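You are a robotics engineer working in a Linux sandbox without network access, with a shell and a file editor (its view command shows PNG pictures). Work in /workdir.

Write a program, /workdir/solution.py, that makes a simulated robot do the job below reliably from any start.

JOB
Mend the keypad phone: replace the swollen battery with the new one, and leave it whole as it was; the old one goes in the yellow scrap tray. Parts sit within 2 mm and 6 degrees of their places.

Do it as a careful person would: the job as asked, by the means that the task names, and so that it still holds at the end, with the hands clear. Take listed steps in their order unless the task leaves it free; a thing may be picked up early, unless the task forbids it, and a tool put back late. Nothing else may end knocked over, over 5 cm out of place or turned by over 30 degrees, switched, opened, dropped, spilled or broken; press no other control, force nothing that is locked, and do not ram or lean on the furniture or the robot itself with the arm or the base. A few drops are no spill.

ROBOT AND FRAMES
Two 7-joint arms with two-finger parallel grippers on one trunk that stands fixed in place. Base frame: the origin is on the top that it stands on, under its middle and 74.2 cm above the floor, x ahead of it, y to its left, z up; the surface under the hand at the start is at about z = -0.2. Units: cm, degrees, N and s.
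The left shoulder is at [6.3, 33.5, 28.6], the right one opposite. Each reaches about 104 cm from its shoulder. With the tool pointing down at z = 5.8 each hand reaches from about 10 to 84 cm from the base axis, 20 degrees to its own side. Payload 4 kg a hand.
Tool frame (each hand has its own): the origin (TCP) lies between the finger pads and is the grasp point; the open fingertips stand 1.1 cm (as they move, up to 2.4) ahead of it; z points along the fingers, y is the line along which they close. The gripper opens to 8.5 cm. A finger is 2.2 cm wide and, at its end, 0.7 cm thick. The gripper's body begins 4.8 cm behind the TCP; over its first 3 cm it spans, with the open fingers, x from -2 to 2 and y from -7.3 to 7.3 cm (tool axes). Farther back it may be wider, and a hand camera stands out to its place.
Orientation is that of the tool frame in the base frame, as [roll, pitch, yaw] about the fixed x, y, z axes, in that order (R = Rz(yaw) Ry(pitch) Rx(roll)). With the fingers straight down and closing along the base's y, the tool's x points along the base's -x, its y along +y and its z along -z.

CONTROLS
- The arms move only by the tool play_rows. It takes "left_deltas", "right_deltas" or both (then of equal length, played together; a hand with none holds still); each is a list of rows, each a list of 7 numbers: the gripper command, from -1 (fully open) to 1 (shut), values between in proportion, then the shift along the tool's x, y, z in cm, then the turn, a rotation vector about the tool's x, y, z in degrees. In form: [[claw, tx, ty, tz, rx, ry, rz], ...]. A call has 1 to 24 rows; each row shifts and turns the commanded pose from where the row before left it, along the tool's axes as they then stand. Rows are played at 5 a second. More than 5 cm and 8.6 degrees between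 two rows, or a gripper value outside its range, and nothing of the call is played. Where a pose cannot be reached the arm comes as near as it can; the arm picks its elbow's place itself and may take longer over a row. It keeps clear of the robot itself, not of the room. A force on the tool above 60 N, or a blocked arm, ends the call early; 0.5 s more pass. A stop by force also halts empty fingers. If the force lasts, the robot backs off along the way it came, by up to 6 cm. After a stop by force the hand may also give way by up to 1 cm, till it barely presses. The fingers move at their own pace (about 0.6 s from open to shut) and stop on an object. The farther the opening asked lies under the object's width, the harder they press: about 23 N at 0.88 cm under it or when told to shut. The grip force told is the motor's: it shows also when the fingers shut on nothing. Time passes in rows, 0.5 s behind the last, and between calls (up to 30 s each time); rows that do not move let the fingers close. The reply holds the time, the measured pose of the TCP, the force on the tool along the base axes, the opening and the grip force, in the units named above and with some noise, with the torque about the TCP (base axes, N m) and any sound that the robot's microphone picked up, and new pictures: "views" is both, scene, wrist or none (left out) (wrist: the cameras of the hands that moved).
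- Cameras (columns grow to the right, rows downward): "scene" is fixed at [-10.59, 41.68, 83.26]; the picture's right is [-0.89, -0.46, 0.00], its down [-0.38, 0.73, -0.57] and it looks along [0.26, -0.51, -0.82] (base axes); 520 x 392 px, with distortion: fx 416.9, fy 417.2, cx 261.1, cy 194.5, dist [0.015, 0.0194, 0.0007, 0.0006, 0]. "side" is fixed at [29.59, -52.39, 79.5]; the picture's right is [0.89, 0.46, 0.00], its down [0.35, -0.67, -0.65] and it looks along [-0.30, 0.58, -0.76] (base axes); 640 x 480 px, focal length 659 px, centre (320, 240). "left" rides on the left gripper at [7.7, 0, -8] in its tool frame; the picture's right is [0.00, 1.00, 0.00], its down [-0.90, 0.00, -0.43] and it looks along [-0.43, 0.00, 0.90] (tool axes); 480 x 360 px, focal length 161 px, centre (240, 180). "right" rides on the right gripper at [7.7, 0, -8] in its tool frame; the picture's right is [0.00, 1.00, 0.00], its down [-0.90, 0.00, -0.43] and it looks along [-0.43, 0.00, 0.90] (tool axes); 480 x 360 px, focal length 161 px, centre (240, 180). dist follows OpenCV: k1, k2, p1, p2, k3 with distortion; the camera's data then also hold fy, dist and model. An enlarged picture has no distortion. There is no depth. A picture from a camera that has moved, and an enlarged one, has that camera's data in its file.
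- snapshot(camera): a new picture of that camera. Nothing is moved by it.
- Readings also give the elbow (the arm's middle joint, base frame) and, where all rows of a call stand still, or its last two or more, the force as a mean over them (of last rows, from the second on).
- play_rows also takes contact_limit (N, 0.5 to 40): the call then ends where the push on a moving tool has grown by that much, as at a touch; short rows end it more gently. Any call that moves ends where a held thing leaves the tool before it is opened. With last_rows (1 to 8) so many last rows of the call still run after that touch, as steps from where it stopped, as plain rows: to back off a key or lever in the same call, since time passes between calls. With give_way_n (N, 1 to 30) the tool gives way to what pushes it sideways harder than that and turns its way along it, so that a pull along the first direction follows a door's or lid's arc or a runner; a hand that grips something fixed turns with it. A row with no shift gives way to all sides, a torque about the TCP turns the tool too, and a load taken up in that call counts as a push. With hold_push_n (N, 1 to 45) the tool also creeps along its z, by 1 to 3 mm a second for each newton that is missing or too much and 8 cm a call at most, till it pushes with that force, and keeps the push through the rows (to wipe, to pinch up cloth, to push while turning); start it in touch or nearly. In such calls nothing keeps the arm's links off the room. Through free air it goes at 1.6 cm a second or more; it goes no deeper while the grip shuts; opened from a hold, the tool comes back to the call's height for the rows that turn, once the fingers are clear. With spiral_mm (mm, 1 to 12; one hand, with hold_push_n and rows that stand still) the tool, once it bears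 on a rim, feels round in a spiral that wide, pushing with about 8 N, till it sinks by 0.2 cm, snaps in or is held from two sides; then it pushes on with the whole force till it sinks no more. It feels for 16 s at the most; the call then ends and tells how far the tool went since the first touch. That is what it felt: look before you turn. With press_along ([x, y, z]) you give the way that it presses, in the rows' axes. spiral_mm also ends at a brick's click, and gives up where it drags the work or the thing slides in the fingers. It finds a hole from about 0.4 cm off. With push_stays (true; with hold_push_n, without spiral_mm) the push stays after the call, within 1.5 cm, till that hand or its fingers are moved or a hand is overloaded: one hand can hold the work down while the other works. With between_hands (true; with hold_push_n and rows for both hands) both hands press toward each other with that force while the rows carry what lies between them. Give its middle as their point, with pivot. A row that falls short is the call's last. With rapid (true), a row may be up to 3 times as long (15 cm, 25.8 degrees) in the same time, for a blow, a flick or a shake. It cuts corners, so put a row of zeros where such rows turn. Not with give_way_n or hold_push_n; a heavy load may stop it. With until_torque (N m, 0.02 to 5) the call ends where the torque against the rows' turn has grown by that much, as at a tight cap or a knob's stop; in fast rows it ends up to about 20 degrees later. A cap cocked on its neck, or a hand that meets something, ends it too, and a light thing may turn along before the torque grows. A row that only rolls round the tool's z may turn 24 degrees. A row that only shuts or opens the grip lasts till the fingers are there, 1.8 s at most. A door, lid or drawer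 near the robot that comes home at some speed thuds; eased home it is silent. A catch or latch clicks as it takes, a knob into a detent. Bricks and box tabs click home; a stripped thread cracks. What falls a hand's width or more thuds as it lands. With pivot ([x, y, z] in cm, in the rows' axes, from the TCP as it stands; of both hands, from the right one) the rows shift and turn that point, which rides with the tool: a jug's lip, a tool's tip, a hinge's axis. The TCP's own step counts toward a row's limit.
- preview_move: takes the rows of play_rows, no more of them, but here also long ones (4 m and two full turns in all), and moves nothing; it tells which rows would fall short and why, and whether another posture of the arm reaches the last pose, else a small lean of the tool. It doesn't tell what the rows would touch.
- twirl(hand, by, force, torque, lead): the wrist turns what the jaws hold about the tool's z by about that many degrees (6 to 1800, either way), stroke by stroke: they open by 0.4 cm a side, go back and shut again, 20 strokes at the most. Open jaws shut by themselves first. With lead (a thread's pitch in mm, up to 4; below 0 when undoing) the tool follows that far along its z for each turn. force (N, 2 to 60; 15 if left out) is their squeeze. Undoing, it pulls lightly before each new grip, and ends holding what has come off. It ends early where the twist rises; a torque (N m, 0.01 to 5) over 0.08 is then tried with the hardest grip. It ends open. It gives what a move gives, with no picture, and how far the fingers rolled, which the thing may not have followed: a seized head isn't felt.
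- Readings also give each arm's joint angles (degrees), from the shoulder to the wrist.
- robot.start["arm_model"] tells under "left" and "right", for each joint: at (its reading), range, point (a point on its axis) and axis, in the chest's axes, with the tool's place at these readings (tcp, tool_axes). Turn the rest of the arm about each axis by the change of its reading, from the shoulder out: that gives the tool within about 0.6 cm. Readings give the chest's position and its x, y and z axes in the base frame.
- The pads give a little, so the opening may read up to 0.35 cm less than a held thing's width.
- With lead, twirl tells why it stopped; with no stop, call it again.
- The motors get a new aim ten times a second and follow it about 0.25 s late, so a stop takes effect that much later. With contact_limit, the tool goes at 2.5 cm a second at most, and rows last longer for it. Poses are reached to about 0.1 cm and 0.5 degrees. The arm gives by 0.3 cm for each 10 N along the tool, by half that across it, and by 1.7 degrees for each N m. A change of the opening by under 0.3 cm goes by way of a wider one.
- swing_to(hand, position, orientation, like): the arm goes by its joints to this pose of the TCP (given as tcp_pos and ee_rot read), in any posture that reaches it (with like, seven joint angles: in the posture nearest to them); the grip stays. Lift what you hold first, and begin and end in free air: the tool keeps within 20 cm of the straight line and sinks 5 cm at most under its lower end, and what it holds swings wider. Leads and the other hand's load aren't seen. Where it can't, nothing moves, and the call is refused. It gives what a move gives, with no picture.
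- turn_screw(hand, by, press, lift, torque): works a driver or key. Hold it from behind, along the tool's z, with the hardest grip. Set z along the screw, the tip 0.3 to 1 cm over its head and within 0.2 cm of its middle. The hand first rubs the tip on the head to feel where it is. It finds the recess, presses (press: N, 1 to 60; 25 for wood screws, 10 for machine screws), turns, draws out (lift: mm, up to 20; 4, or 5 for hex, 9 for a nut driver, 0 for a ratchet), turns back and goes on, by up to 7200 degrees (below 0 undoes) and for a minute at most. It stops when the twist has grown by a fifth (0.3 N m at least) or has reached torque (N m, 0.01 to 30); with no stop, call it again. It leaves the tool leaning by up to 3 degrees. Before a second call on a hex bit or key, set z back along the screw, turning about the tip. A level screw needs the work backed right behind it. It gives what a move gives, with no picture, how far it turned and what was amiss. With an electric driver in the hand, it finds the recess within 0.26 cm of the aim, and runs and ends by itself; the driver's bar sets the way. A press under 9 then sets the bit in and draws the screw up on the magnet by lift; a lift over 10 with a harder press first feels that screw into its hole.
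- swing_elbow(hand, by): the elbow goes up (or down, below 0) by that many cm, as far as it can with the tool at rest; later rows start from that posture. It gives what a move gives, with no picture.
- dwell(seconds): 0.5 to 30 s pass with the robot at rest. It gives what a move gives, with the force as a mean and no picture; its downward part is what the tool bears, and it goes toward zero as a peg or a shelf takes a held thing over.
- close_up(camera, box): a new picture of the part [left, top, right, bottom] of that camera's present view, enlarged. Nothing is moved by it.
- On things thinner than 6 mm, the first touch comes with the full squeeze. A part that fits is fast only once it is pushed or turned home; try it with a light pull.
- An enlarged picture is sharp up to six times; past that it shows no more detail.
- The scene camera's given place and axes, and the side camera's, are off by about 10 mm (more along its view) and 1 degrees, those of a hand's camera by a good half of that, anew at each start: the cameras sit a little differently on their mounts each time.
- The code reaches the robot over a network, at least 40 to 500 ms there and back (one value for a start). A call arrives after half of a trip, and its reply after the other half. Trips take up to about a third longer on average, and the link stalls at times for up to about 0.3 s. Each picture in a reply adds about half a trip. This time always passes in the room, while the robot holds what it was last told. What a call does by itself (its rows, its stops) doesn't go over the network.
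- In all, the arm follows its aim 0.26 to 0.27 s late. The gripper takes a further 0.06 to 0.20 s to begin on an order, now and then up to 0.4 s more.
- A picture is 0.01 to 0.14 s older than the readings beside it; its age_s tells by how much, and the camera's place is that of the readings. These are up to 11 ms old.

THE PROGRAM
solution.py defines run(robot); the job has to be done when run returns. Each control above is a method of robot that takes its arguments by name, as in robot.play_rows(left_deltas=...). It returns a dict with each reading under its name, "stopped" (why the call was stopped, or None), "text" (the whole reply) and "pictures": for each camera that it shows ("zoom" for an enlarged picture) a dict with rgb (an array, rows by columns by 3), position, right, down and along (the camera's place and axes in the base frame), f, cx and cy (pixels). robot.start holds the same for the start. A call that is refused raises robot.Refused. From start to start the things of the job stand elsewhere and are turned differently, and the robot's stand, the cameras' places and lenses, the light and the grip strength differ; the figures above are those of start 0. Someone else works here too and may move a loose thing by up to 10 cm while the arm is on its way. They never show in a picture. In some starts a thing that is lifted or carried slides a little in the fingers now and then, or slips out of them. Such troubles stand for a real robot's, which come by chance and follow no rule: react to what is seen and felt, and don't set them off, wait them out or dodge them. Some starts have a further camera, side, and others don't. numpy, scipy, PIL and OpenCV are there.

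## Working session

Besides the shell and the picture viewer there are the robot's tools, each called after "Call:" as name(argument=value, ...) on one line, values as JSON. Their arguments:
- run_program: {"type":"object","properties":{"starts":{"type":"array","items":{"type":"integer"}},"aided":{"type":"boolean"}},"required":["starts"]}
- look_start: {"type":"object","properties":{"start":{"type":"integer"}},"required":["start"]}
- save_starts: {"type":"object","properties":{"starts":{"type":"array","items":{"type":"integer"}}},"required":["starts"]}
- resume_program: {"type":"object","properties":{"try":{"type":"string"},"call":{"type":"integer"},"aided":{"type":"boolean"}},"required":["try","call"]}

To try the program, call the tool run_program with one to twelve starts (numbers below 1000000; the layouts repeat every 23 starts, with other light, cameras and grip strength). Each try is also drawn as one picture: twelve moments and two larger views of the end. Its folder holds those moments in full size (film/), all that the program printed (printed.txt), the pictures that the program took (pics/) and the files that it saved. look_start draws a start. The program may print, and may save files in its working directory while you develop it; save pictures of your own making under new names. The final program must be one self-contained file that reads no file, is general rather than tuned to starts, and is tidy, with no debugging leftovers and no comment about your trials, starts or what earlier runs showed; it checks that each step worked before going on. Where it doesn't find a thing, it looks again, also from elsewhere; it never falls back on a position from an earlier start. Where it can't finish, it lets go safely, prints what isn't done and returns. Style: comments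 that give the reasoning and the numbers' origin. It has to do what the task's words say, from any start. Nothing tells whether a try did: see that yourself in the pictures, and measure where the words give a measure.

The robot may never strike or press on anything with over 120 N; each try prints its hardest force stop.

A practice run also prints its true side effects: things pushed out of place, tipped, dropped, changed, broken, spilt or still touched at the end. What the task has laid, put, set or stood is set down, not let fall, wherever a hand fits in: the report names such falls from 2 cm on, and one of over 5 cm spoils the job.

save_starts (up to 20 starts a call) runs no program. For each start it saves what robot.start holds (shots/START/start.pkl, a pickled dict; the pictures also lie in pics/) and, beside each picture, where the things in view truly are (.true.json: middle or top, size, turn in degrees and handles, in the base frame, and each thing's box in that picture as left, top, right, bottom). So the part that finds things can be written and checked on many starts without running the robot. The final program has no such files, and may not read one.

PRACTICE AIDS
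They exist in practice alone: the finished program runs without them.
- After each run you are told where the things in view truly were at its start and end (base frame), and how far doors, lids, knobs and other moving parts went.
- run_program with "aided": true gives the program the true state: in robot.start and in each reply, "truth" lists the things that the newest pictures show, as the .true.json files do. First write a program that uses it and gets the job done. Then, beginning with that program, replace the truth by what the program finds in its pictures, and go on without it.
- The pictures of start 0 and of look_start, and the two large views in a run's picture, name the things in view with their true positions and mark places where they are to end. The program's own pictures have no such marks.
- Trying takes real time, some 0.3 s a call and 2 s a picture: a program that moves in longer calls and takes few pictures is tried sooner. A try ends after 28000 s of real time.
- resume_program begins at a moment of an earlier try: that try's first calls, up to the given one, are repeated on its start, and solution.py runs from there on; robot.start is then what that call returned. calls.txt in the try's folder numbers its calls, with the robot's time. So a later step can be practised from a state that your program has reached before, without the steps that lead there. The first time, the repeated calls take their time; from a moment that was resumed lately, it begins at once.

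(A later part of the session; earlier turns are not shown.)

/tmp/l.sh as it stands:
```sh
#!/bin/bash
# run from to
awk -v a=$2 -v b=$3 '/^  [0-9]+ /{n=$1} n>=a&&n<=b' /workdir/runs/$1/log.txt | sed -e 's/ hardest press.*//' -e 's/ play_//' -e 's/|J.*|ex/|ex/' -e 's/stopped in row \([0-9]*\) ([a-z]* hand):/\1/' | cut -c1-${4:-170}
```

Call:
run_program(starts=[74,53,54,55,56,57,58,59,60,61,62,63], aided=true)

```text
start 74: the program ran to its end; ended at 249 s after 135 calls; force stops 0; side effects: none; picture: runs/030_start74/film.png
truly, at the start (base frame, cm): red keypad phone middle [9.9, -0.4, 0.9], turned -93.0 degrees; new battery middle [12.5, -17.0, 1.5], turned -90.0 degrees; battery cover middle [9.8, -2.0, 1.3], turned -93.0 degrees; scrap top [4.8, 14.5, 0.4], turned -104.0 degrees; leaflet middle [34.8, 2.5, 13.1], turned -89.0 degrees; enamel mug middle [37.0, -31.0, 3.8], turned -125.0 degrees; bench supply middle [12.9, -51.5, 6.6], turned -90.0 degrees
truly, at the end (base frame, cm): red keypad phone middle [16.6, -4.6, 0.9], turned -115.0 degrees; new battery middle [12.5, -17.0, 1.5], turned -90.0 degrees; battery cover middle [17.4, 7.0, 0.4], turned -116.0 degrees; swollen battery middle [15.3, 15.0, 0.3], turned -139.0 degrees; scrap top [4.8, 14.5, 0.4], turned -104.0 degrees; enamel mug middle [37.0, -31.0, 3.8], turned -125.0 degrees; bench supply middle [12.9, -51.5, 6.6], turned -90.0 degrees; sticky notes middle [35.0, 48.0, 0.3], turned -73.0 degrees; leaflet middle [34.8, 2.5, 13.1], turned -89.0 degrees; yellow scrap tray middle [4.8, 14.5, 1.5], turned -104.0 degrees; back shell middle [4.2, 57.5, 1.4], turned -90.0 degrees
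103 the swollen battery slipped out of the fingers
110 no hand has room to move the swollen battery
123 the fingers closed to 2.42 cm, not on the swollen battery
133 no hand has room to move the swollen battery
133 Giving up (4 attempts failed). Not done: put the swollen battery in the tray; put the new battery in; put the cover on; put the phone back; clear the hands away
cpu 39 looks 48 elbow 28

start 53: the program ran to its end; ended at 374 s after 206 calls; force stops 0; side effects: none; picture: runs/030_start53/film.png
truly, at the start (base frame, cm): red keypad phone middle [10.9, -0.5, 0.9], turned -81.0 degrees; new battery middle [12.5, -17.0, 1.5], turned -90.0 degrees; battery cover middle [11.1, -2.1, 1.3], turned -81.0 degrees; scrap top [2.7, 14.1, 0.4], turned -81.0 degrees; leaflet middle [33.8, 2.7, 13.1], turned -93.0 degrees; enamel mug middle [37.0, -31.0, 3.8], turned -125.0 degrees
truly, at the end (base frame, cm): red keypad phone middle [10.9, -0.6, 0.9], turned -80.0 degrees; new battery middle [11.2, -2.1, 1.2], turned -80.0 degrees; battery cover middle [11.2, -2.2, 1.3], turned -80.0 degrees; swollen battery middle [2.7, 14.2, 0.7], turned -144.0 degrees; scrap top [2.7, 14.1, 0.4], turned -81.0 degrees; enamel mug middle [37.0, -31.0, 3.8], turned -125.0 degrees; bench supply middle [13.0, -51.5, 6.6], turned -90.0 degrees; sticky notes middle [35.0, 48.0, 0.3], turned -73.0 degrees; leaflet middle [34.8, 1.9, 13.1], turned -90.0 degrees; back shell middle [4.2, 57.5, 1.4], turned -90.0 degrees; yellow scrap tray middle [2.7, 14.1, 1.5], turned -81.0 degrees; red plug middle [-5.5, -47.0, 0.3], turned 0.0 degrees
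cpu 34 looks 52 elbow 28

start 54: the program ran to its end; ended at 475 s after 277 calls; force stops 0; side effects: none; picture: runs/030_start54/film.png
truly, at the start (base frame, cm): red keypad phone middle [11.8, -4.9, 0.9], turned -97.0 degrees; new battery middle [12.5, -17.0, 1.5], turned -90.0 degrees; battery cover middle [11.6, -6.5, 1.3], turned -97.0 degrees; scrap top [9.2, 18.5, 0.4], turned -116.0 degrees; leaflet middle [33.2, 3.6, 13.1], turned -89.0 degrees; enamel mug middle [37.0, -31.0, 3.8], turned -125.0 degrees; bench supply middle [12.9, -51.5, 6.6], turned -90.0 degrees
truly, at the end (base frame, cm): red keypad phone middle [16.7, -4.4, 0.9], turned -117.0 degrees; new battery middle [16.1, -5.7, 1.2], turned -117.0 degrees; battery cover middle [16.0, -5.8, 1.3], turned -117.0 degrees; swollen battery middle [9.1, 18.6, 0.7], turned -153.0 degrees; scrap top [9.2, 18.5, 0.4], turned -116.0 degrees; enamel mug middle [37.0, -31.0, 3.8], turned -125.0 degrees; bench supply middle [12.9, -51.5, 6.6], turned -90.0 degrees; sticky notes middle [35.0, 48.0, 0.3], turned -73.0 degrees; yellow scrap tray middle [9.2, 18.5, 1.5], turned -116.0 degrees; leaflet middle [33.2, 3.6, 13.1], turned -89.0 degrees; back shell middle [4.2, 57.5, 1.4], turned -90.0 degrees; red plug middle [-5.5, -47.0, 0.3], turned 0.0 degrees
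102 the swollen battery slipped out of the fingers
193 the phone is not where it was
223 the open phone is not to be seen
249 the open phone is not to be seen
275 the open phone is not to be seen
275 Giving up (4 attempts failed). Not done: put the cover on; put the phone back; clear the hands away
cpu 131 looks 119 elbow 28

start 55: the program ran to its end; ended at 385 s after 207 calls; force stops 0; side effects: none; picture: runs/030_start55/film.png
truly, at the start (base frame, cm): red keypad phone middle [13.0, -3.4, 0.9], turned -127.0 degrees; new battery middle [12.5, -17.0, 1.5], turned -90.0 degrees; battery cover middle [12.0, -4.7, 1.3], turned -127.0 degrees; scrap top [8.6, 13.8, 0.4], turned -86.0 degrees; leaflet middle [32.7, -0.2, 13.1], turned -91.0 degrees; enamel mug middle [37.0, -31.0, 3.8], turned -125.0 degrees; bench supply middle [12.9, -51.5, 6.6], turned -90.0 degrees
truly, at the end (base frame, cm): red keypad phone middle [13.1, -3.4, 0.9], turned -128.0 degrees; new battery middle [12.2, -4.6, 1.2], turned -128.0 degrees; battery cover middle [12.1, -4.7, 1.3], turned -128.0 degrees; swollen battery middle [8.6, 13.9, 0.7], turned -146.0 degrees; scrap top [8.6, 13.8, 0.4], turned -86.0 degrees; enamel mug middle [37.0, -31.0, 3.8], turned -125.0 degrees; bench supply middle [12.9, -51.5, 6.6], turned -90.0 degrees; sticky notes middle [35.0, 48.0, 0.3], turned -73.0 degrees; yellow scrap tray middle [8.6, 13.8, 1.5], turned -86.0 degrees; leaflet middle [32.7, -0.2, 13.1], turned -91.0 degrees; back shell middle [4.2, 57.5, 1.4], turned -90.0 degrees; red plug middle [-5.5, -47.0, 0.3], turned 0.0 degrees
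cpu 38 looks 52 elbow 28

start 56: the program ran to its end; ended at 357 s after 203 calls; force stops 0; side effects: none; picture: runs/030_start56/film.png
truly, at the start (base frame, cm): red keypad phone middle [11.7, -2.5, 0.9], turned -61.0 degrees; new battery middle [12.5, -17.0, 1.5], turned -90.0 degrees; battery cover middle [12.4, -3.9, 1.3], turned -61.0 degrees; scrap top [10.5, 16.1, 0.4], turned -101.0 degrees; leaflet middle [33.2, 1.0, 13.1], turned -92.0 degrees; enamel mug middle [37.0, -31.0, 3.8], turned -125.0 degrees; bench supply middle [12.9, -51.5, 6.6], turned -90.0 degrees; yellow scrap tray middle [10.5, 16.1, 1.5], turned -101.0 degrees
truly, at the end (base frame, cm): red keypad phone middle [11.8, -2.5, 0.9], turned -61.0 degrees; new battery middle [12.6, -3.8, 1.2], turned -61.0 degrees; battery cover middle [12.6, -3.9, 1.3], turned -61.0 degrees; swollen battery middle [10.6, 16.2, 0.7], turned -145.0 degrees; scrap top [10.5, 16.1, 0.4], turned -101.0 degrees; enamel mug middle [37.0, -31.0, 3.8], turned -125.0 degrees; bench supply middle [12.9, -51.5, 6.6], turned -90.0 degrees; sticky notes middle [35.0, 48.0, 0.3], turned -73.0 degrees; yellow scrap tray middle [10.5, 16.1, 1.5], turned -101.0 degrees; leaflet middle [33.2, 1.0, 13.1], turned -92.0 degrees; back shell middle [4.2, 57.5, 1.4], turned -90.0 degrees; red plug middle [-5.5, -47.0, 0.3], turned 0.0 degrees
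cpu 33 looks 52 elbow 28

start 57: the program ran to its end; ended at 395 s after 210 calls; force stops 0; side effects: none; picture: runs/030_start57/film.png
truly, at the start (base frame, cm): red keypad phone middle [14.9, -1.2, 0.9], turned -100.0 degrees; new battery middle [12.5, -17.0, 1.5], turned -90.0 degrees; battery cover middle [14.7, -2.8, 1.3], turned -100.0 degrees; scrap top [10.1, 14.7, 0.4], turned -100.0 degrees; enamel mug middle [37.0, -31.0, 3.8], turned -125.0 degrees; leaflet middle [34.4, 0.8, 13.1], turned -89.0 degrees; bench supply middle [12.9, -51.5, 6.6], turned -90.0 degrees; yellow scrap tray middle [10.1, 14.7, 1.5], turned -100.0 degrees
truly, at the end (base frame, cm): red keypad phone middle [16.7, -4.4, 0.9], turned -117.0 degrees; new battery middle [16.0, -5.8, 1.2], turned -117.0 degrees; battery cover middle [-0.4, 18.1, 0.4], turned -86.0 degrees; swollen battery middle [10.0, 15.0, 0.7], turned -146.0 degrees; scrap top [10.1, 14.7, 0.4], turned -100.0 degrees; enamel mug middle [37.0, -31.0, 3.8], turned -125.0 degrees; bench supply middle [12.9, -51.5, 6.6], turned -90.0 degrees; sticky notes middle [35.0, 48.0, 0.3], turned -73.0 degrees; yellow scrap tray middle [10.1, 14.7, 1.5], turned -100.0 degrees; leaflet middle [34.4, 0.8, 13.1], turned -89.0 degrees; back shell middle [4.2, 57.5, 1.4], turned -90.0 degrees; red plug middle [-5.5, -47.0, 0.3], turned 0.0 degrees
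165 there is no free way for the cover
179 there is no free way for the cover
192 there is no free way for the cover
205 there is no free way for the cover
205 Giving up (4 attempts failed). Not done: put the cover on; put the phone back; clear the hands away
cpu 44 looks 55 elbow 28

start 58: the program ran to its end; ended at 409 s after 194 calls; force stops 0; side effects: none; picture: runs/030_start58/film.png
truly, at the start (base frame, cm): red keypad phone middle [11.1, -4.3, 0.9], turned -106.0 degrees; new battery middle [12.5, -17.0, 1.5], turned -90.0 degrees; battery cover middle [10.7, -5.8, 1.3], turned -106.0 degrees; scrap top [8.7, 14.6, 0.4], turned -91.0 degrees; leaflet middle [34.8, 0.2, 13.1], turned -90.0 degrees; enamel mug middle [37.0, -31.0, 3.8], turned -125.0 degrees; bench supply middle [12.9, -51.5, 6.6], turned -90.0 degrees
truly, at the end (base frame, cm): red keypad phone middle [16.7, -4.9, 0.9], turned -115.0 degrees; new battery middle [12.5, -17.0, 1.5], turned -90.0 degrees; battery cover middle [16.0, -6.3, 1.3], turned -115.0 degrees; scrap top [8.7, 14.6, 0.4], turned -91.0 degrees; enamel mug middle [37.0, -31.0, 3.8], turned -125.0 degrees; bench supply middle [12.9, -51.5, 6.6], turned -90.0 degrees; sticky notes middle [35.0, 48.0, 0.3], turned -73.0 degrees; yellow scrap tray middle [8.7, 14.6, 1.5], turned -91.0 degrees; leaflet middle [34.8, 0.2, 13.1], turned -90.0 degrees; red plug middle [-5.5, -47.0, 0.3], turned 0.0 degrees
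80 there is no free place for the cover
111 the open phone is not to be seen
138 the open phone is not to be seen
165 the open phone is not to be seen
192 the open phone is not to be seen
192 Giving up (4 attempts failed). Not done: put the swollen battery in the tray; put the new battery in; put the cover on; put the phone back; clear the hands away
cpu 164 looks 113 elbow 28

start 59: the program ran to its end; ended at 424 s after 225 calls; force stops 0; side effects: none; picture: runs/030_start59/film.png
truly, at the start (base frame, cm): red keypad phone middle [13.5, -1.7, 0.9], turned -113.0 degrees; new battery middle [12.5, -17.0, 1.5], turned -90.0 degrees; battery cover middle [12.9, -3.2, 1.3], turned -113.0 degrees; scrap top [9.2, 14.7, 0.4], turned -67.0 degrees; enamel mug middle [37.0, -31.0, 3.8], turned -125.0 degrees; leaflet middle [33.7, -0.5, 13.1], turned -92.0 degrees; bench supply middle [12.9, -51.5, 6.6], turned -90.0 degrees; yellow scrap tray middle [9.2, 14.7, 1.5], turned -67.0 degrees
truly, at the end (base frame, cm): red keypad phone middle [13.5, -1.7, 0.9], turned -113.0 degrees; new battery middle [12.9, -3.1, 1.2], turned -113.0 degrees; battery cover middle [12.9, -3.2, 1.3], turned -113.0 degrees; swollen battery middle [9.3, 14.7, 0.7], turned -125.0 degrees; scrap top [9.2, 14.7, 0.4], turned -67.0 degrees; enamel mug middle [37.0, -31.0, 3.8], turned -125.0 degrees; bench supply middle [12.9, -51.5, 6.6], turned -90.0 degrees; sticky notes middle [35.0, 48.0, 0.3], turned -73.0 degrees; yellow scrap tray middle [9.2, 14.7, 1.5], turned -67.0 degrees; leaflet middle [33.7, -0.5, 13.1], turned -92.0 degrees; back shell middle [4.2, 57.5, 1.4], turned -90.0 degrees; red plug middle [-5.5, -47.0, 0.3], turned 0.0 degrees
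107 the swollen battery slipped out of the fingers
cpu 47 looks 61 elbow 28

start 60: the program ran to its end; ended at 394 s after 206 calls; force stops 0; side effects: none; picture: runs/030_start60/film.png
truly, at the start (base frame, cm): red keypad phone middle [10.1, -1.5, 0.9], turned -95.0 degrees; new battery middle [12.5, -17.0, 1.5], turned -90.0 degrees; battery cover middle [10.0, -3.1, 1.3], turned -95.0 degrees; scrap top [3.9, 17.9, 0.4], turned -83.0 degrees; leaflet middle [33.1, 3.6, 13.1], turned -90.0 degrees; enamel mug middle [37.0, -31.0, 3.8], turned -125.0 degrees; bench supply middle [12.9, -51.5, 6.6], turned -90.0 degrees
truly, at the end (base frame, cm): red keypad phone middle [10.0, -1.6, 0.9], turned -95.0 degrees; new battery middle [10.0, -3.1, 1.2], turned -95.0 degrees; battery cover middle [9.9, -3.2, 1.3], turned -95.0 degrees; swollen battery middle [4.0, 18.0, 0.7], turned -144.0 degrees; scrap top [3.9, 17.9, 0.4], turned -83.0 degrees; enamel mug middle [37.0, -31.0, 3.8], turned -125.0 degrees; bench supply middle [12.9, -51.5, 6.6], turned -90.0 degrees; sticky notes middle [35.0, 48.0, 0.3], turned -73.0 degrees; leaflet middle [33.1, 3.6, 13.1], turned -90.0 degrees; yellow scrap tray middle [3.9, 17.9, 1.5], turned -83.0 degrees; back shell middle [4.2, 57.5, 1.4], turned -90.0 degrees; red plug middle [-5.5, -47.0, 0.3], turned 0.0 degrees
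cpu 39 looks 52 elbow 27

start 61: the program ran to its end; ended at 377 s after 206 calls; force stops 0; side effects: none; picture: runs/030_start61/film.png
truly, at the start (base frame, cm): red keypad phone middle [17.1, 1.4, 0.9], turned -84.0 degrees; new battery middle [12.5, -17.0, 1.5], turned -90.0 degrees; battery cover middle [17.3, -0.2, 1.3], turned -84.0 degrees; scrap top [13.4, 17.3, 0.4], turned -80.0 degrees; leaflet middle [34.4, 1.1, 13.1], turned -89.0 degrees; enamel mug middle [37.0, -31.0, 3.8], turned -125.0 degrees; yellow scrap tray middle [13.4, 17.3, 1.5], turned -80.0 degrees; sticky notes middle [35.0, 48.0, 0.3], turned -73.0 degrees
truly, at the end (base frame, cm): red keypad phone middle [17.3, 1.3, 0.9], turned -84.0 degrees; new battery middle [17.5, -0.2, 1.2], turned -84.0 degrees; battery cover middle [17.5, -0.3, 1.3], turned -84.0 degrees; swollen battery middle [13.4, 17.5, 0.7], turned -145.0 degrees; scrap top [13.4, 17.3, 0.4], turned -80.0 degrees; enamel mug middle [37.0, -31.0, 3.8], turned -125.0 degrees; bench supply middle [12.9, -51.5, 6.6], turned -90.0 degrees; sticky notes middle [35.0, 48.0, 0.3], turned -73.0 degrees; yellow scrap tray middle [13.4, 17.3, 1.5], turned -80.0 degrees; leaflet middle [34.4, 1.1, 13.1], turned -89.0 degrees; back shell middle [4.2, 57.5, 1.4], turned -90.0 degrees; red plug middle [-5.5, -47.0, 0.3], turned 0.0 degrees
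cpu 34 looks 52 elbow 28

start 62: the program ran to its end; ended at 375 s after 204 calls; force stops 0; side effects: none; picture: runs/030_start62/film.png
truly, at the start (base frame, cm): red keypad phone middle [15.2, -5.5, 0.9], turned -95.0 degrees; new battery middle [12.5, -17.0, 1.5], turned -90.0 degrees; battery cover middle [15.0, -7.1, 1.3], turned -95.0 degrees; scrap top [13.5, 13.3, 0.4], turned -87.0 degrees; leaflet middle [33.6, 4.9, 13.1], turned -93.0 degrees; enamel mug middle [37.0, -31.0, 3.8], turned -125.0 degrees; bench supply middle [12.9, -51.5, 6.6], turned -90.0 degrees; yellow scrap tray middle [13.5, 13.3, 1.5], turned -87.0 degrees
truly, at the end (base frame, cm): red keypad phone middle [16.7, -4.5, 0.9], turned -114.0 degrees; new battery middle [16.1, -5.7, 1.4], turned -113.0 degrees; battery cover middle [0.9, 6.9, 0.4], turned -143.0 degrees; swollen battery middle [13.6, 13.3, 0.7], turned -144.0 degrees; scrap top [13.5, 13.3, 0.4], turned -87.0 degrees; enamel mug middle [37.0, -31.0, 3.8], turned -125.0 degrees; bench supply middle [12.9, -51.5, 6.6], turned -90.0 degrees; sticky notes middle [35.0, 48.0, 0.3], turned -73.0 degrees; leaflet middle [33.6, 4.9, 13.1], turned -93.0 degrees; yellow scrap tray middle [13.5, 13.3, 1.5], turned -87.0 degrees; back shell middle [4.2, 57.5, 1.4], turned -90.0 degrees; red plug middle [-5.5, -47.0, 0.3], turned 0.0 degrees
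166 the new battery stays on the rim of the bay
188 the fingers closed to 3.65 cm, not on the cover
196 no hand has room to move the cover
199 no hand has room to move the cover
202 no hand has room to move the cover
202 Giving up (4 attempts failed). Not done: put the cover on; put the phone back; clear the hands away
cpu 40 looks 58 elbow 27

start 63: the program ran to its end; ended at 369 s after 197 calls; force stops 0; side effects: none; picture: runs/030_start63/film.png
truly, at the start (base frame, cm): red keypad phone middle [12.5, 1.6, 0.9], turned -96.0 degrees; new battery middle [12.5, -17.0, 1.5], turned -90.0 degrees; battery cover middle [12.4, 0.0, 1.3], turned -96.0 degrees; scrap top [8.7, 17.2, 0.4], turned -73.0 degrees; leaflet middle [34.8, 2.4, 13.1], turned -89.0 degrees; enamel mug middle [37.0, -31.0, 3.8], turned -125.0 degrees; yellow scrap tray middle [8.7, 17.2, 1.5], turned -73.0 degrees; sticky notes middle [35.0, 48.0, 0.3], turned -73.0 degrees
truly, at the end (base frame, cm): red keypad phone middle [12.5, 1.6, 0.9], turned -96.0 degrees; new battery middle [12.4, 0.1, 1.2], turned -96.0 degrees; battery cover middle [12.4, 0.0, 1.3], turned -96.0 degrees; swollen battery middle [8.7, 17.2, 0.7], turned -146.0 degrees; scrap top [8.7, 17.2, 0.4], turned -73.0 degrees; enamel mug middle [37.0, -31.0, 3.8], turned -125.0 degrees; bench supply middle [12.9, -51.5, 6.6], turned -90.0 degrees; sticky notes middle [35.0, 48.0, 0.3], turned -73.0 degrees; yellow scrap tray middle [8.7, 17.2, 1.5], turned -73.0 degrees; leaflet middle [34.8, 2.4, 13.1], turned -89.0 degrees; back shell middle [4.2, 57.5, 1.4], turned -90.0 degrees; red plug middle [-5.5, -47.0, 0.3], turned 0.0 degrees
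cpu 34 looks 52 elbow 28
```

```bash
cd /workdir; /tmp/l.sh 030_start74 94 135 210
```

```text
  94 182s r 16.84 -2.06 26.0 | -179.9 0.0 179.9 |F 0.3 |g 4.51 0.1 |ex 8 
  95 185s r 16.01 -5.92 9.36 | -179.9 -0.1 -115.6 |F 0.5 |g 4.51 0.1 |ex 15 
  96 LOOK #29 open phone
    SEE open phone (16.46 -4.80 0.22 | -0.0 0.0 -115.3) TRUE (16.6 -4.6 0.0 | tilt 0 yaw -115.0) match 1.00 signs [0.96 0.36]
    FIT open phone (16.48 -4.74 0.00 | -0.0 0.0 -115.3) from (16.46 -4.80 0.00 | 0.0 0.0 -115.3) TRUE (16.6 -4.6 0.0 | tilt 0 yaw -115.0) match 0.88 shows 0.15
  97 LOOK #30 swollen battery
    SEE swollen battery (15.87 -6.03 0.84 | -0.0 0.0 -115.3) TRUE (15.9 -6.0 0.9 | tilt 0 yaw -115.0) match 1.00 signs [0.87 0.55]
    FIT swollen battery (15.86 -6.06 0.90 | -0.0 -0.0 -115.3) from (15.87 -6.03 0.90 | 0.0 0.0 -115.3) TRUE (15.9 -6.0 0.9 | tilt 0 yaw -115.0) match 1.00 shows 0.40
  98 189s r 15.8 -6.0 4.5 | -179.9 0.0 -115.3 |F -0.1 |g 4.51 0.0 |ex 16 
  99 191s r 15.92 -6.06 3.52 | 179.7 0.2 -115.2 |F -0.8 |g 4.51 0.0 |ex 17 
  100 192s r 15.95 -6.05 3.4 | -179.9 -0.1 -115.2 |F 0.5 |g 4.51 0.1 |ex 16 
  101 193s r 15.95 -6.05 3.4 | -179.9 -0.1 -115.2 |F 0.4 |g 3.4 29.9 |ex 16 
  102 195s r 15.8 -5.97 4.77 | -179.9 -0.1 -115.2 |F 0.2 |g 3.4 29.7 |ex 16 
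  103 200s r 12.7 8.94 6.06 | 180.0 0.2 -137.0 |F -0.5 |g 2.43 0.0 |ex 13 22 the held thing left the tool
## the swollen battery slipped out of the fingers
  104 201s r 12.81 8.9 6.04 | -180.0 0.3 -137.1 |F -0.3 |g 4.3 0.1 |ex 13 
  105 203s r 12.76 8.78 12.06 | -180.0 0.3 -137.1 |F -0.4 |g 4.3 0.1 |ex 13 
  106 205s r 16.98 -1.82 26.18 | 179.9 -0.1 179.6 |F 0.0 |g 4.3 0.0 |ex 8 
  107 LOOK #31 scrap tray
    SEE scrap tray (4.68 14.46 0.11 | 0.0 -0.0 76.2) TRUE (4.8 14.5 0.0 | tilt 0 yaw -104.0) match 0.84 signs [0.96]
    FIT scrap tray (4.66 14.55 0.00 | 0.0 -0.0 76.1) from (4.68 14.46 0.00 | 0.0 0.0 76.2) TRUE (4.8 14.5 0.0 | tilt 0 yaw -104.0) match 0.87 shows 0.51
  108 LOOK #32 open phone
    SEE open phone (16.40 -4.57 0.28 | 0.0 -0.0 -115.6) TRUE (16.6 -4.6 0.0 | tilt 0 yaw -115.0) match 1.00 signs [0.96 0.33]
    FIT open phone (16.46 -4.59 0.00 | 0.0 -0.0 -116.0) from (16.40 -4.57 0.00 | 0.0 0.0 -115.6) TRUE (16.6 -4.6 0.0 | tilt 0 yaw -115.0) match 1.00 shows 0.17
  109 LOOK #33 swollen battery
    SEE swollen battery None  
  110 LOOK #34 swollen battery
    SEE swollen battery (12.73 8.46 0.31 | 6.1 4.3 -141.3) TRUE (12.8 8.5 0.0 | tilt 9 yaw -142.0) match 1.00 signs [0.81 0.96]
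    PLAN None 0.0s
## no hand has room to move the swollen battery
  111 209s r 16.99 -2.05 25.84 | -179.9 -0.1 -179.7 |F -0.6 |g 4.3 0.0 |ex 8 
  112 LOOK #35 scrap tray
    SEE scrap tray (4.71 14.44 0.16 | 0.0 -0.0 76.2) TRUE (4.8 14.5 0.0 | tilt 0 yaw -104.0) match 0.87 signs [0.97]
    FIT scrap tray (4.68 14.56 0.00 | 0.0 -0.0 76.1) from (4.71 14.44 0.00 | 0.0 0.0 76.2) TRUE (4.8 14.5 0.0 | tilt 0 yaw -104.0) match 0.83 shows 0.52
  113 LOOK #36 open phone
    SEE open phone (16.39 -4.60 0.29 | 0.0 -0.0 -115.7) TRUE (16.6 -4.6 0.0 | tilt 0 yaw -115.0) match 1.00 signs [0.96 0.33]
    FIT open phone (16.45 -4.62 0.00 | 0.0 -0.0 -116.0) from (16.39 -4.60 0.00 | 0.0 0.0 -115.7) TRUE (16.6 -4.6 0.0 | tilt 0 yaw -115.0) match 1.00 shows 0.17
  114 LOOK #37 swollen battery
    SEE swollen battery None  
  115 LOOK #38 swollen battery
    SEE swollen battery (12.72 8.41 0.38 | 6.8 4.5 -141.3) TRUE (12.8 8.5 0.0 | tilt 9 yaw -142.0) match 0.99 signs [0.81 0.96]
    PLAN ('right', '(-0.00 -0.00 2.48 | 180.0 0.0 180.0)', '(4.68 14.56 0.40 | 0.0 0.0 -171.3)') 0.1s
  116 213s r 16.99 -2.04 25.85 | -179.9 -0.1 -179.7 |F -0.4 |g 4.53 0.0 |ex 8 
  117 218s r 11.75 8.67 8.59 | 173.1 -4.5 38.6 |F -0.5 |g 4.53 0.1 |ex 0 
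  118 LOOK #39 open phone
    SEE open phone (16.39 -4.15 0.56 | 0.0 0.0 -115.4) TRUE (16.6 -4.6 0.0 | tilt 0 yaw -115.0) match 1.00 signs [0.96 0.35]
  119 LOOK #40 swollen battery
    SEE swollen battery None  
  120 LOOK #41 swollen battery
    SEE swollen battery (12.69 8.37 0.30 | 8.9 4.2 -141.3) TRUE (12.8 8.5 0.0 | tilt 9 yaw -142.0) match 1.00 signs [0.82 0.95]
  121 223s r 12.06 8.74 4.02 | 171.1 -4.2 38.9 |F -0.4 |g 4.53 0.1 |ex 0 
  122 226s r 12.26 8.55 2.71 | 171.1 -4.2 38.9 |F -0.1 |g 4.53 0.0 |ex 0 
  123 227s r 12.27 8.54 2.7 | 171.1 -4.2 38.4 |F 0.2 |g 2.42 0.0 |ex 0 
## the fingers closed to 2.42 cm, not on the swollen battery
  124 228s r 12.27 8.54 2.7 | 171.1 -4.2 38.4 |F 0.4 |g 4.32 0.0 |ex 0 
  125 230s r 11.35 9.04 8.61 | 171.1 -4.2 38.4 |F 0.3 |g 4.32 0.1 |ex 0 
  126 235s r 17.01 -2.05 26.01 | 179.9 0.2 -179.7 |F 0.2 |g 4.32 0.0 |ex 8 
  127 LOOK #42 scrap tray
    SEE scrap tray (4.74 14.49 0.11 | 0.0 0.0 76.2) TRUE (4.8 14.5 0.0 | tilt 0 yaw -104.0) match 0.85 signs [0.95]
    FIT scrap tray (4.72 14.56 0.00 | 0.0 -0.0 76.1) from (4.74 14.49 0.00 | 0.0 0.0 76.2) TRUE (4.8 14.5 0.0 | tilt 0 yaw -104.0) match 0.86 shows 0.50
  128 LOOK #43 open phone
    SEE open phone (16.40 -4.57 0.29 | 0.0 -0.0 -115.6) TRUE (16.6 -4.6 0.0 | tilt 0 yaw -115.0) match 1.00 signs [0.96 0.33]
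    FIT open phone (16.46 -4.59 0.00 | 0.0 -0.0 -116.0) from (16.40 -4.57 0.00 | 0.0 0.0 -115.6) TRUE (16.6 -4.6 0.0 | tilt 0 yaw -115.0) match 1.00 shows 0.17
  129 LOOK #44 swollen battery
    SEE swollen battery None  
  130 LOOK #45 swollen battery
    SEE swollen battery None TRUE (15.3 15.0 0.0 | tilt 0 yaw -139.0) 
  131 240s r 17.05 -2.06 26.0 | 179.8 0.1 -179.9 |F -0.2 |g 4.32 0.0 |ex 8 
  132 LOOK #46 None
  133 LOOK #47 swollen battery
    SEE swollen battery (15.20 14.99 0.00 | 0.0 0.0 -139.0) TRUE (15.3 15.0 0.0 | tilt 0 yaw -139.0) match 1.00 signs [0.95 0.27]
    FIT swollen battery (15.20 14.99 0.00 | 0.0 0.0 -139.0) from (15.20 14.99 0.00 | 0.0 0.0 -139.0) TRUE (15.3 15.0 0.0 | tilt 0 yaw -139.0) match 1.00 shows 0.12
    PLAN None 0.0s
## no hand has room to move the swollen battery
## Giving up (4 attempts failed). Not done: put the swollen battery in the tray; put the new battery in; put the cover on; put the phone back; clear the hands away
  134 243s r 20.0 -2.04 21.93 | -179.9 -0.4 179.6 |F 0.2 |g 4.32 0.1 |ex 9 
  135 249s r swing 28.0 -35.03 27.01 | -179.9 0.0 0.0 |F -0.5 |g 4.32 0.0 |ex 0 
```

```bash
cd /workdir; /tmp/l.sh 030_start54 98 125 200; echo; /tmp/l.sh 030_start54 183 200 200
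```

```text
  98 176s r 16.09 -5.88 4.58 | -179.9 0.2 -115.8 |F 0.2 |g 4.54 0.1 |ex 16 
  99 179s r 16.08 -5.87 3.32 | 179.9 -0.2 -115.7 |F 0.4 |g 4.54 0.1 |ex 17 
  100 180s r 16.09 -5.86 3.34 | 179.9 -0.2 -115.7 |F 0.7 |g 3.41 30.1 |ex 17 
  101 182s r 16.07 -5.9 4.73 | 179.9 -0.2 -115.7 |F 0.1 |g 3.41 29.4 |ex 17 
  102 183s r 16.84 -5.27 4.7 | 179.9 -0.2 -130.7 |F -0.3 |g 2.41 0.1 |ex 16 5 the held thing left the tool
## the swollen battery slipped out of the fingers
  103 185s r 16.86 -5.3 4.7 | 179.9 -0.2 -130.7 |F 0.0 |g 4.32 0.1 |ex 16 
  104 187s r 16.91 -5.29 10.78 | 179.9 -0.1 -130.7 |F 0.8 |g 4.32 0.0 |ex 14 
  105 189s r 16.91 -2.06 25.93 | -180.0 -0.1 -179.8 |F -0.9 |g 4.32 0.1 |ex 8 
  106 LOOK #31 scrap tray
    SEE scrap tray (9.23 18.50 0.21 | 0.0 0.0 64.4) TRUE (9.2 18.5 0.0 | tilt 0 yaw -116.0) match 0.80 signs [1.]
    FIT scrap tray (9.19 18.62 0.00 | 0.0 0.0 64.3) from (9.23 18.50 0.00 | 0.0 0.0 64.4) TRUE (9.2 18.5 0.0 | tilt 0 yaw -116.0) match 0.70 shows 0.55
  107 LOOK #32 open phone
    SEE open phone (16.51 -4.48 0.32 | 0.0 -0.0 -116.9) TRUE (16.6 -4.6 0.0 | tilt 0 yaw -117.0) match 0.98 signs [0.96 0.29]
    FIT open phone (16.57 -4.51 0.00 | 0.0 -0.0 -117.2) from (16.51 -4.48 0.00 | 0.0 0.0 -116.9) TRUE (16.6 -4.6 0.0 | tilt 0 yaw -117.0) match 0.97 shows 0.21
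  108 LOOK #33 swollen battery
    SEE swollen battery (16.38 -5.31 1.24 | 0.0 0.0 -123.8) TRUE (16.5 -5.4 0.9 | tilt 5 yaw -123.0) match 0.98 signs [0.85 0.76]
    FIT swollen battery (16.45 -5.34 0.90 | 0.0 0.0 -123.7) from (16.38 -5.31 0.90 | 0.0 0.0 -123.8) TRUE (16.5 -5.4 0.9 | tilt 5 yaw -123.0) match 0.95 shows 0.44
  109 LOOK #34 swollen battery
    SEE swollen battery (16.39 -5.31 1.24 | 0.0 0.0 -123.8) TRUE (16.5 -5.4 0.9 | tilt 5 yaw -123.0) match 0.98 signs [0.84 0.77]
    FIT swollen battery (16.46 -5.34 0.90 | 0.0 0.0 -123.8) from (16.39 -5.31 0.90 | 0.0 0.0 -123.8) TRUE (16.5 -5.4 0.9 | tilt 5 yaw -123.0) match 0.95 shows 0.44
    PLAN ('right', '(0.00 0.00 2.48 | 180.0 0.0 0.0)', '(9.19 18.62 0.40 | 0.0 0.0 -153.8)') 0.1s
  110 194s r 16.94 -2.1 25.92 | 179.8 0.0 -179.9 |F 0.6 |g 4.54 0.2 |ex 8 
  111 196s r 16.44 -5.32 9.33 | -179.9 -0.2 -123.5 |F 0.5 |g 4.54 0.1 |ex 14 
  112 LOOK #35 open phone
    SEE open phone (16.54 -4.61 0.23 | 0.0 -0.0 -116.8) TRUE (16.6 -4.6 0.0 | tilt 0 yaw -117.0) match 1.00 signs [0.96 0.31]
    FIT open phone (16.57 -4.57 0.00 | 0.0 0.0 -117.0) from (16.54 -4.61 0.00 | 0.0 0.0 -116.8) TRUE (16.6 -4.6 0.0 | tilt 0 yaw -117.0) match 0.94 shows 0.19
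  113 LOOK #36 swollen battery
    SEE swollen battery (16.44 -5.29 1.17 | 0.7 4.9 -122.9) TRUE (16.5 -5.4 0.9 | tilt 5 yaw -123.0) match 1.00 signs [0.82 0.88]
  114 LOOK #37 swollen battery
    SEE swollen battery (16.45 -5.28 1.13 | 1.0 5.2 -122.9) TRUE (16.5 -5.4 0.9 | tilt 5 yaw -123.0) match 1.00 signs [0.82 0.88]
  115 200s r 16.22 -5.45 4.8 | -178.9 5.1 -123.1 |F 0.7 |g 4.54 0.1 |ex 13 
  116 202s r 16.29 -5.46 3.64 | -179.4 5.4 -123.2 |F 0.0 |g 4.54 0.0 |ex 13 
  117 203s r 16.3 -5.47 3.64 | -179.4 5.3 -123.2 |F 0.6 |g 3.38 29.8 |ex 13 
  118 205s r 16.27 -5.49 5.08 | -179.4 5.4 -123.2 |F -0.2 |g 3.38 29.9 |ex 13 
  119 210s r 10.99 13.08 6.13 | 179.9 0.5 -149.6 |F 0.1 |g 3.38 29.7 |ex 10 
  120 212s r 9.07 18.56 6.0 | 179.6 -0.1 -153.1 |F -0.8 |g 3.38 29.2 |ex 9 
  121 LOOK #38 scrap tray
    SEE scrap tray (9.30 18.62 0.01 | -0.0 0.0 64.3) TRUE (9.2 18.5 0.0 | tilt 0 yaw -116.0) match 0.97 signs [1.]
    FIT scrap tray (9.30 18.62 0.00 | -0.0 0.0 64.3) from (9.30 18.62 0.00 | 0.0 0.0 64.3) TRUE (9.2 18.5 0.0 | tilt 0 yaw -116.0) match 0.97 shows 0.55
  122 217s r 9.15 18.63 3.98 | 179.8 0.3 -153.2 |F 0.4 |g 3.38 29.2 |ex 9 
  123 218s r 9.15 18.64 3.69 | 179.8 0.3 -153.2 |F -1.6 |g 3.38 29.8 |ex 9 
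  124 220s r 9.2 18.55 3.38 | 179.8 0.3 -153.2 |F -0.5 |g 3.38 29.6 |ex 9 
  125 221s r 9.19 18.58 3.12 | 179.3 0.2 -153.2 |F -0.8 |g 3.38 29.7 |ex 9 

  183 318s r 15.91 -5.87 3.35 | -179.5 -0.2 -117.9 |F 1.4 |g 4.58 29.7 |ex 17 
  184 319s r 15.93 -5.9 3.26 | -179.5 -0.1 -117.9 |F 0.5 |g 4.58 29.7 |ex 17 2 touch heard: snap
    LOWER 0.04591147898522774 0.0s
  185 320s r 15.94 -5.89 3.25 | -179.6 -0.1 -117.9 |F 9.8 |g 4.58 29.4 |ex 17 
    PRESS_HOME 0.03591147898522795 0.0s
  186 323s r 15.89 -5.93 4.07 | -179.5 -0.2 -117.9 |F -0.1 |g 4.58 29.9 |ex 17 
  187 LOOK #53 phone
    FIT phone (16.54 -4.64 0.78 | 0.1 -0.1 -117.8) from (16.59 -4.53 0.86 | 0.1 0.3 -117.7) TRUE (16.6 -4.6 0.8 | tilt 0 yaw -118.0) match 0.97 shows -0.04
    PHONE_HANGS_ON False 0.1s
  188 324s r 15.89 -5.95 4.72 | -179.5 -0.2 -117.9 |F -1.3 |g 4.58 29.9 |ex 17 
  189 326s r 14.75 -8.13 4.6 | -179.8 -0.7 -117.5 |F -1.7 |g 4.58 29.8 |ex 16 
  190 LOOK #54 cover
    FIT cover (14.61 -8.35 2.22 | -0.1 0.8 -117.3) from (14.68 -8.16 2.29 | -0.2 -0.2 -117.3) TRUE (14.7 -8.3 2.2 | tilt 1 yaw -117.0) match 0.69 shows 0.25
  191 327s r 14.74 -8.18 5.22 | -179.8 -0.8 -117.5 |F -0.5 |g 4.58 29.9 |ex 16 
  192 329s r 16.04 -5.7 4.65 | -179.4 -1.1 -117.5 |F -0.3 |g 4.58 29.5 |ex 17 
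  193 LOOK #55 open phone
    FIT open phone (16.61 -4.47 0.00 | 0.0 0.0 -117.4) from (16.61 -4.47 0.00 | 0.0 0.0 -117.4) TRUE (16.7 -4.4 1.3 | tilt 1 yaw -117.0) match 0.00 shows -1.00
## the phone is not where it was
  194 332s r 16.05 -5.8 3.39 | -179.4 -1.0 -117.4 |F -0.4 |g 4.58 29.6 |ex 18 
  195 333s r 16.02 -5.61 3.36 | -179.7 -0.9 -117.5 |F 0.5 |g 4.58 29.8 |ex 18 3 touch
    LOWER 0.9776153854846621 0.0s
  196 334s r 16.06 -5.69 3.35 | -179.5 -1.6 -117.5 |F -0.1 |g 5.53 0.1 |ex 18 
  197 336s r 16.04 -5.55 9.33 | -179.5 -1.4 -117.6 |F 0.2 |g 5.53 0.0 |ex 17 
  198 339s r 17.0 -2.09 26.02 | 180.0 -0.1 179.9 |F -0.5 |g 5.53 0.1 |ex 9 
  199 LOOK #56 open phone
    SEE open phone None TRUE (16.7 -4.4 0.0 | tilt 0 yaw -117.0) 
  200 341s r 17.01 -1.98 25.97 | 180.0 -0.1 -179.9 |F 0.4 |g 5.53 0.0 |ex 9 
```

```bash
cd /workdir; python3 /tmp/show.py 030_start74 34 38 41 46; /tmp/l.sh 030_start59 102 130 200
```

```text
  102 LOOK #30 swollen battery
    SEE swollen battery (16.14 -6.26 0.88 | -0.0 0.0 -113.8) TRUE (16.1 -6.3 0.9 | tilt 0 yaw -114.0) match 1.00 signs [0.89 0.53]
    FIT swollen battery (16.13 -6.27 0.90 | -0.0 0.0 -113.8) from (16.14 -6.26 0.90 | 0.0 0.0 -113.8) TRUE (16.1 -6.3 0.9 | tilt 0 yaw -114.0) match 1.00 shows 0.38
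  103 200s r 16.03 -6.25 4.61 | 179.9 -0.2 -114.1 |F -0.9 |g 4.52 0.1 |ex 17 
  104 202s r 16.16 -6.23 3.37 | -180.0 -0.2 -114.1 |F 0.5 |g 4.52 0.1 |ex 17 
  105 204s r 16.15 -6.24 3.36 | -179.8 0.3 -114.1 |F -0.3 |g 3.41 39.6 |ex 16 
  106 206s r 16.11 -6.25 4.79 | -179.8 0.3 -114.2 |F 0.1 |g 3.41 39.5 |ex 16 
  107 210s r 14.95 7.17 5.97 | -179.8 -0.3 -133.3 |F 0.6 |g 2.43 0.1 |ex 15 17 the held thing left the tool
## the swollen battery slipped out of the fingers
  108 211s r 14.99 7.15 6.02 | -179.8 -0.3 -133.3 |F -1.0 |g 4.29 0.0 |ex 15 
  109 213s r 15.01 7.2 12.08 | -179.8 -0.3 -133.3 |F 1.1 |g 4.32 0.0 |ex 14 
  110 215s r 16.91 -2.0 25.99 | -179.9 -0.1 180.0 |F -0.2 |g 4.32 0.1 |ex 8 
  111 LOOK #31 scrap tray
    SEE scrap tray (9.31 14.82 -0.02 | -0.0 0.0 -67.3) TRUE (9.2 14.7 0.0 | tilt 0 yaw -67.0) match 0.96 signs [0.97]
    FIT scrap tray (9.32 14.81 -0.00 | -0.0 0.0 -67.3) from (9.31 14.82 0.00 | 0.0 0.0 -67.3) TRUE (9.2 14.7 0.0 | tilt 0 yaw -67.0) match 0.95 shows 0.52
  112 LOOK #32 open phone
    SEE open phone (16.72 -4.87 0.33 | 0.0 0.0 -113.9) TRUE (16.7 -5.0 0.0 | tilt 0 yaw -114.0) match 1.00 signs [0.96 0.33]
    FIT open phone (16.79 -4.90 0.00 | 0.0 -0.0 -114.4) from (16.72 -4.87 0.00 | 0.0 0.0 -113.9) TRUE (16.7 -5.0 0.0 | tilt 0 yaw -114.0) match 0.98 shows 0.17
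  113 LOOK #33 swollen battery
    SEE swollen battery None  
  114 LOOK #34 swollen battery
    SEE swollen battery (14.34 6.53 0.04 | 0.0 0.0 -95.0) TRUE (14.3 6.5 0.0 | tilt 0 yaw -95.0) match 1.00 signs [0.98 0.2 ]
    FIT swollen battery (14.35 6.54 0.00 | 0.0 0.0 -95.0) from (14.34 6.53 0.00 | 0.0 0.0 -95.0) TRUE (14.3 6.5 0.0 | tilt 0 yaw -95.0) match 1.00 shows 0.05
    PLAN ('right', '(-0.00 -0.00 2.48 | 180.0 0.0 180.0)', '(9.32 14.81 0.40 | 0.0 0.0 -125.0)') 0.1s
  115 220s r 16.92 -2.0 25.99 | 180.0 -0.1 180.0 |F 1.3 |g 4.5 0.0 |ex 8 
  116 224s r 14.43 6.49 8.42 | 179.8 -0.1 85.0 |F -0.1 |g 4.5 0.1 |ex 8 
  117 LOOK #35 open phone
    SEE open phone (16.65 -4.15 0.62 | 0.0 0.0 -113.8) TRUE (16.7 -5.0 0.0 | tilt 0 yaw -114.0) match 0.89 signs [nan 0.3]
  118 LOOK #36 swollen battery
    SEE swollen battery None  
  119 LOOK #37 swollen battery
    SEE swollen battery (14.37 6.49 -0.08 | -0.0 0.0 -94.9) TRUE (14.3 6.5 0.0 | tilt 0 yaw -95.0) match 0.96 signs [0.97 0.19]
    FIT swollen battery (14.38 6.54 -0.00 | -0.0 0.0 -94.9) from (14.37 6.49 0.00 | 0.0 0.0 -94.9) TRUE (14.3 6.5 0.0 | tilt 0 yaw -95.0) match 0.96 shows 0.04
  120 230s r 14.37 6.54 3.74 | -179.9 0.3 85.1 |F 0.3 |g 4.5 0.0 |ex 9 
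  121 233s r 14.41 6.58 2.44 | 179.7 -0.1 85.1 |F -0.8 |g 4.5 0.0 |ex 9 
  122 234s r 14.38 6.62 2.45 | 179.9 -0.3 85.2 |F 0.2 |g 3.43 39.7 |ex 9 
  123 237s r 14.38 6.43 6.07 | 179.9 -0.3 85.2 |F -0.8 |g 3.43 39.5 |ex 8 
  124 240s r 9.36 15.02 5.92 | 179.7 0.2 55.3 |F -0.3 |g 3.43 39.4 |ex 2 
  125 LOOK #38 scrap tray
    SEE scrap tray (9.37 14.65 0.05 | -1.4 0.5 -67.5) TRUE (9.2 14.7 0.0 | tilt 0 yaw -67.0) match 0.88 signs [0.62]
  126 245s r 9.28 14.8 3.93 | 179.8 0.1 54.9 |F 0.5 |g 3.43 39.1 |ex 2 
  127 246s r 9.37 14.91 3.7 | 179.7 -0.4 54.9 |F -0.1 |g 3.43 39.5 |ex 2 
  128 247s r 9.27 14.75 3.4 | 179.7 -0.3 55.2 |F -0.2 |g 3.43 39.2 |ex 2 
  129 248s r 9.44 14.8 3.04 | 179.9 0.1 55.3 |F -0.2 |g 3.43 39.1 |ex 2 
  130 250s r 9.28 14.85 2.86 | 179.5 -0.3 55.0 |F 0.6 |g 3.43 40.0 |ex 2 3 touch
    LOWER 0.01999418844533407 0.0s
```

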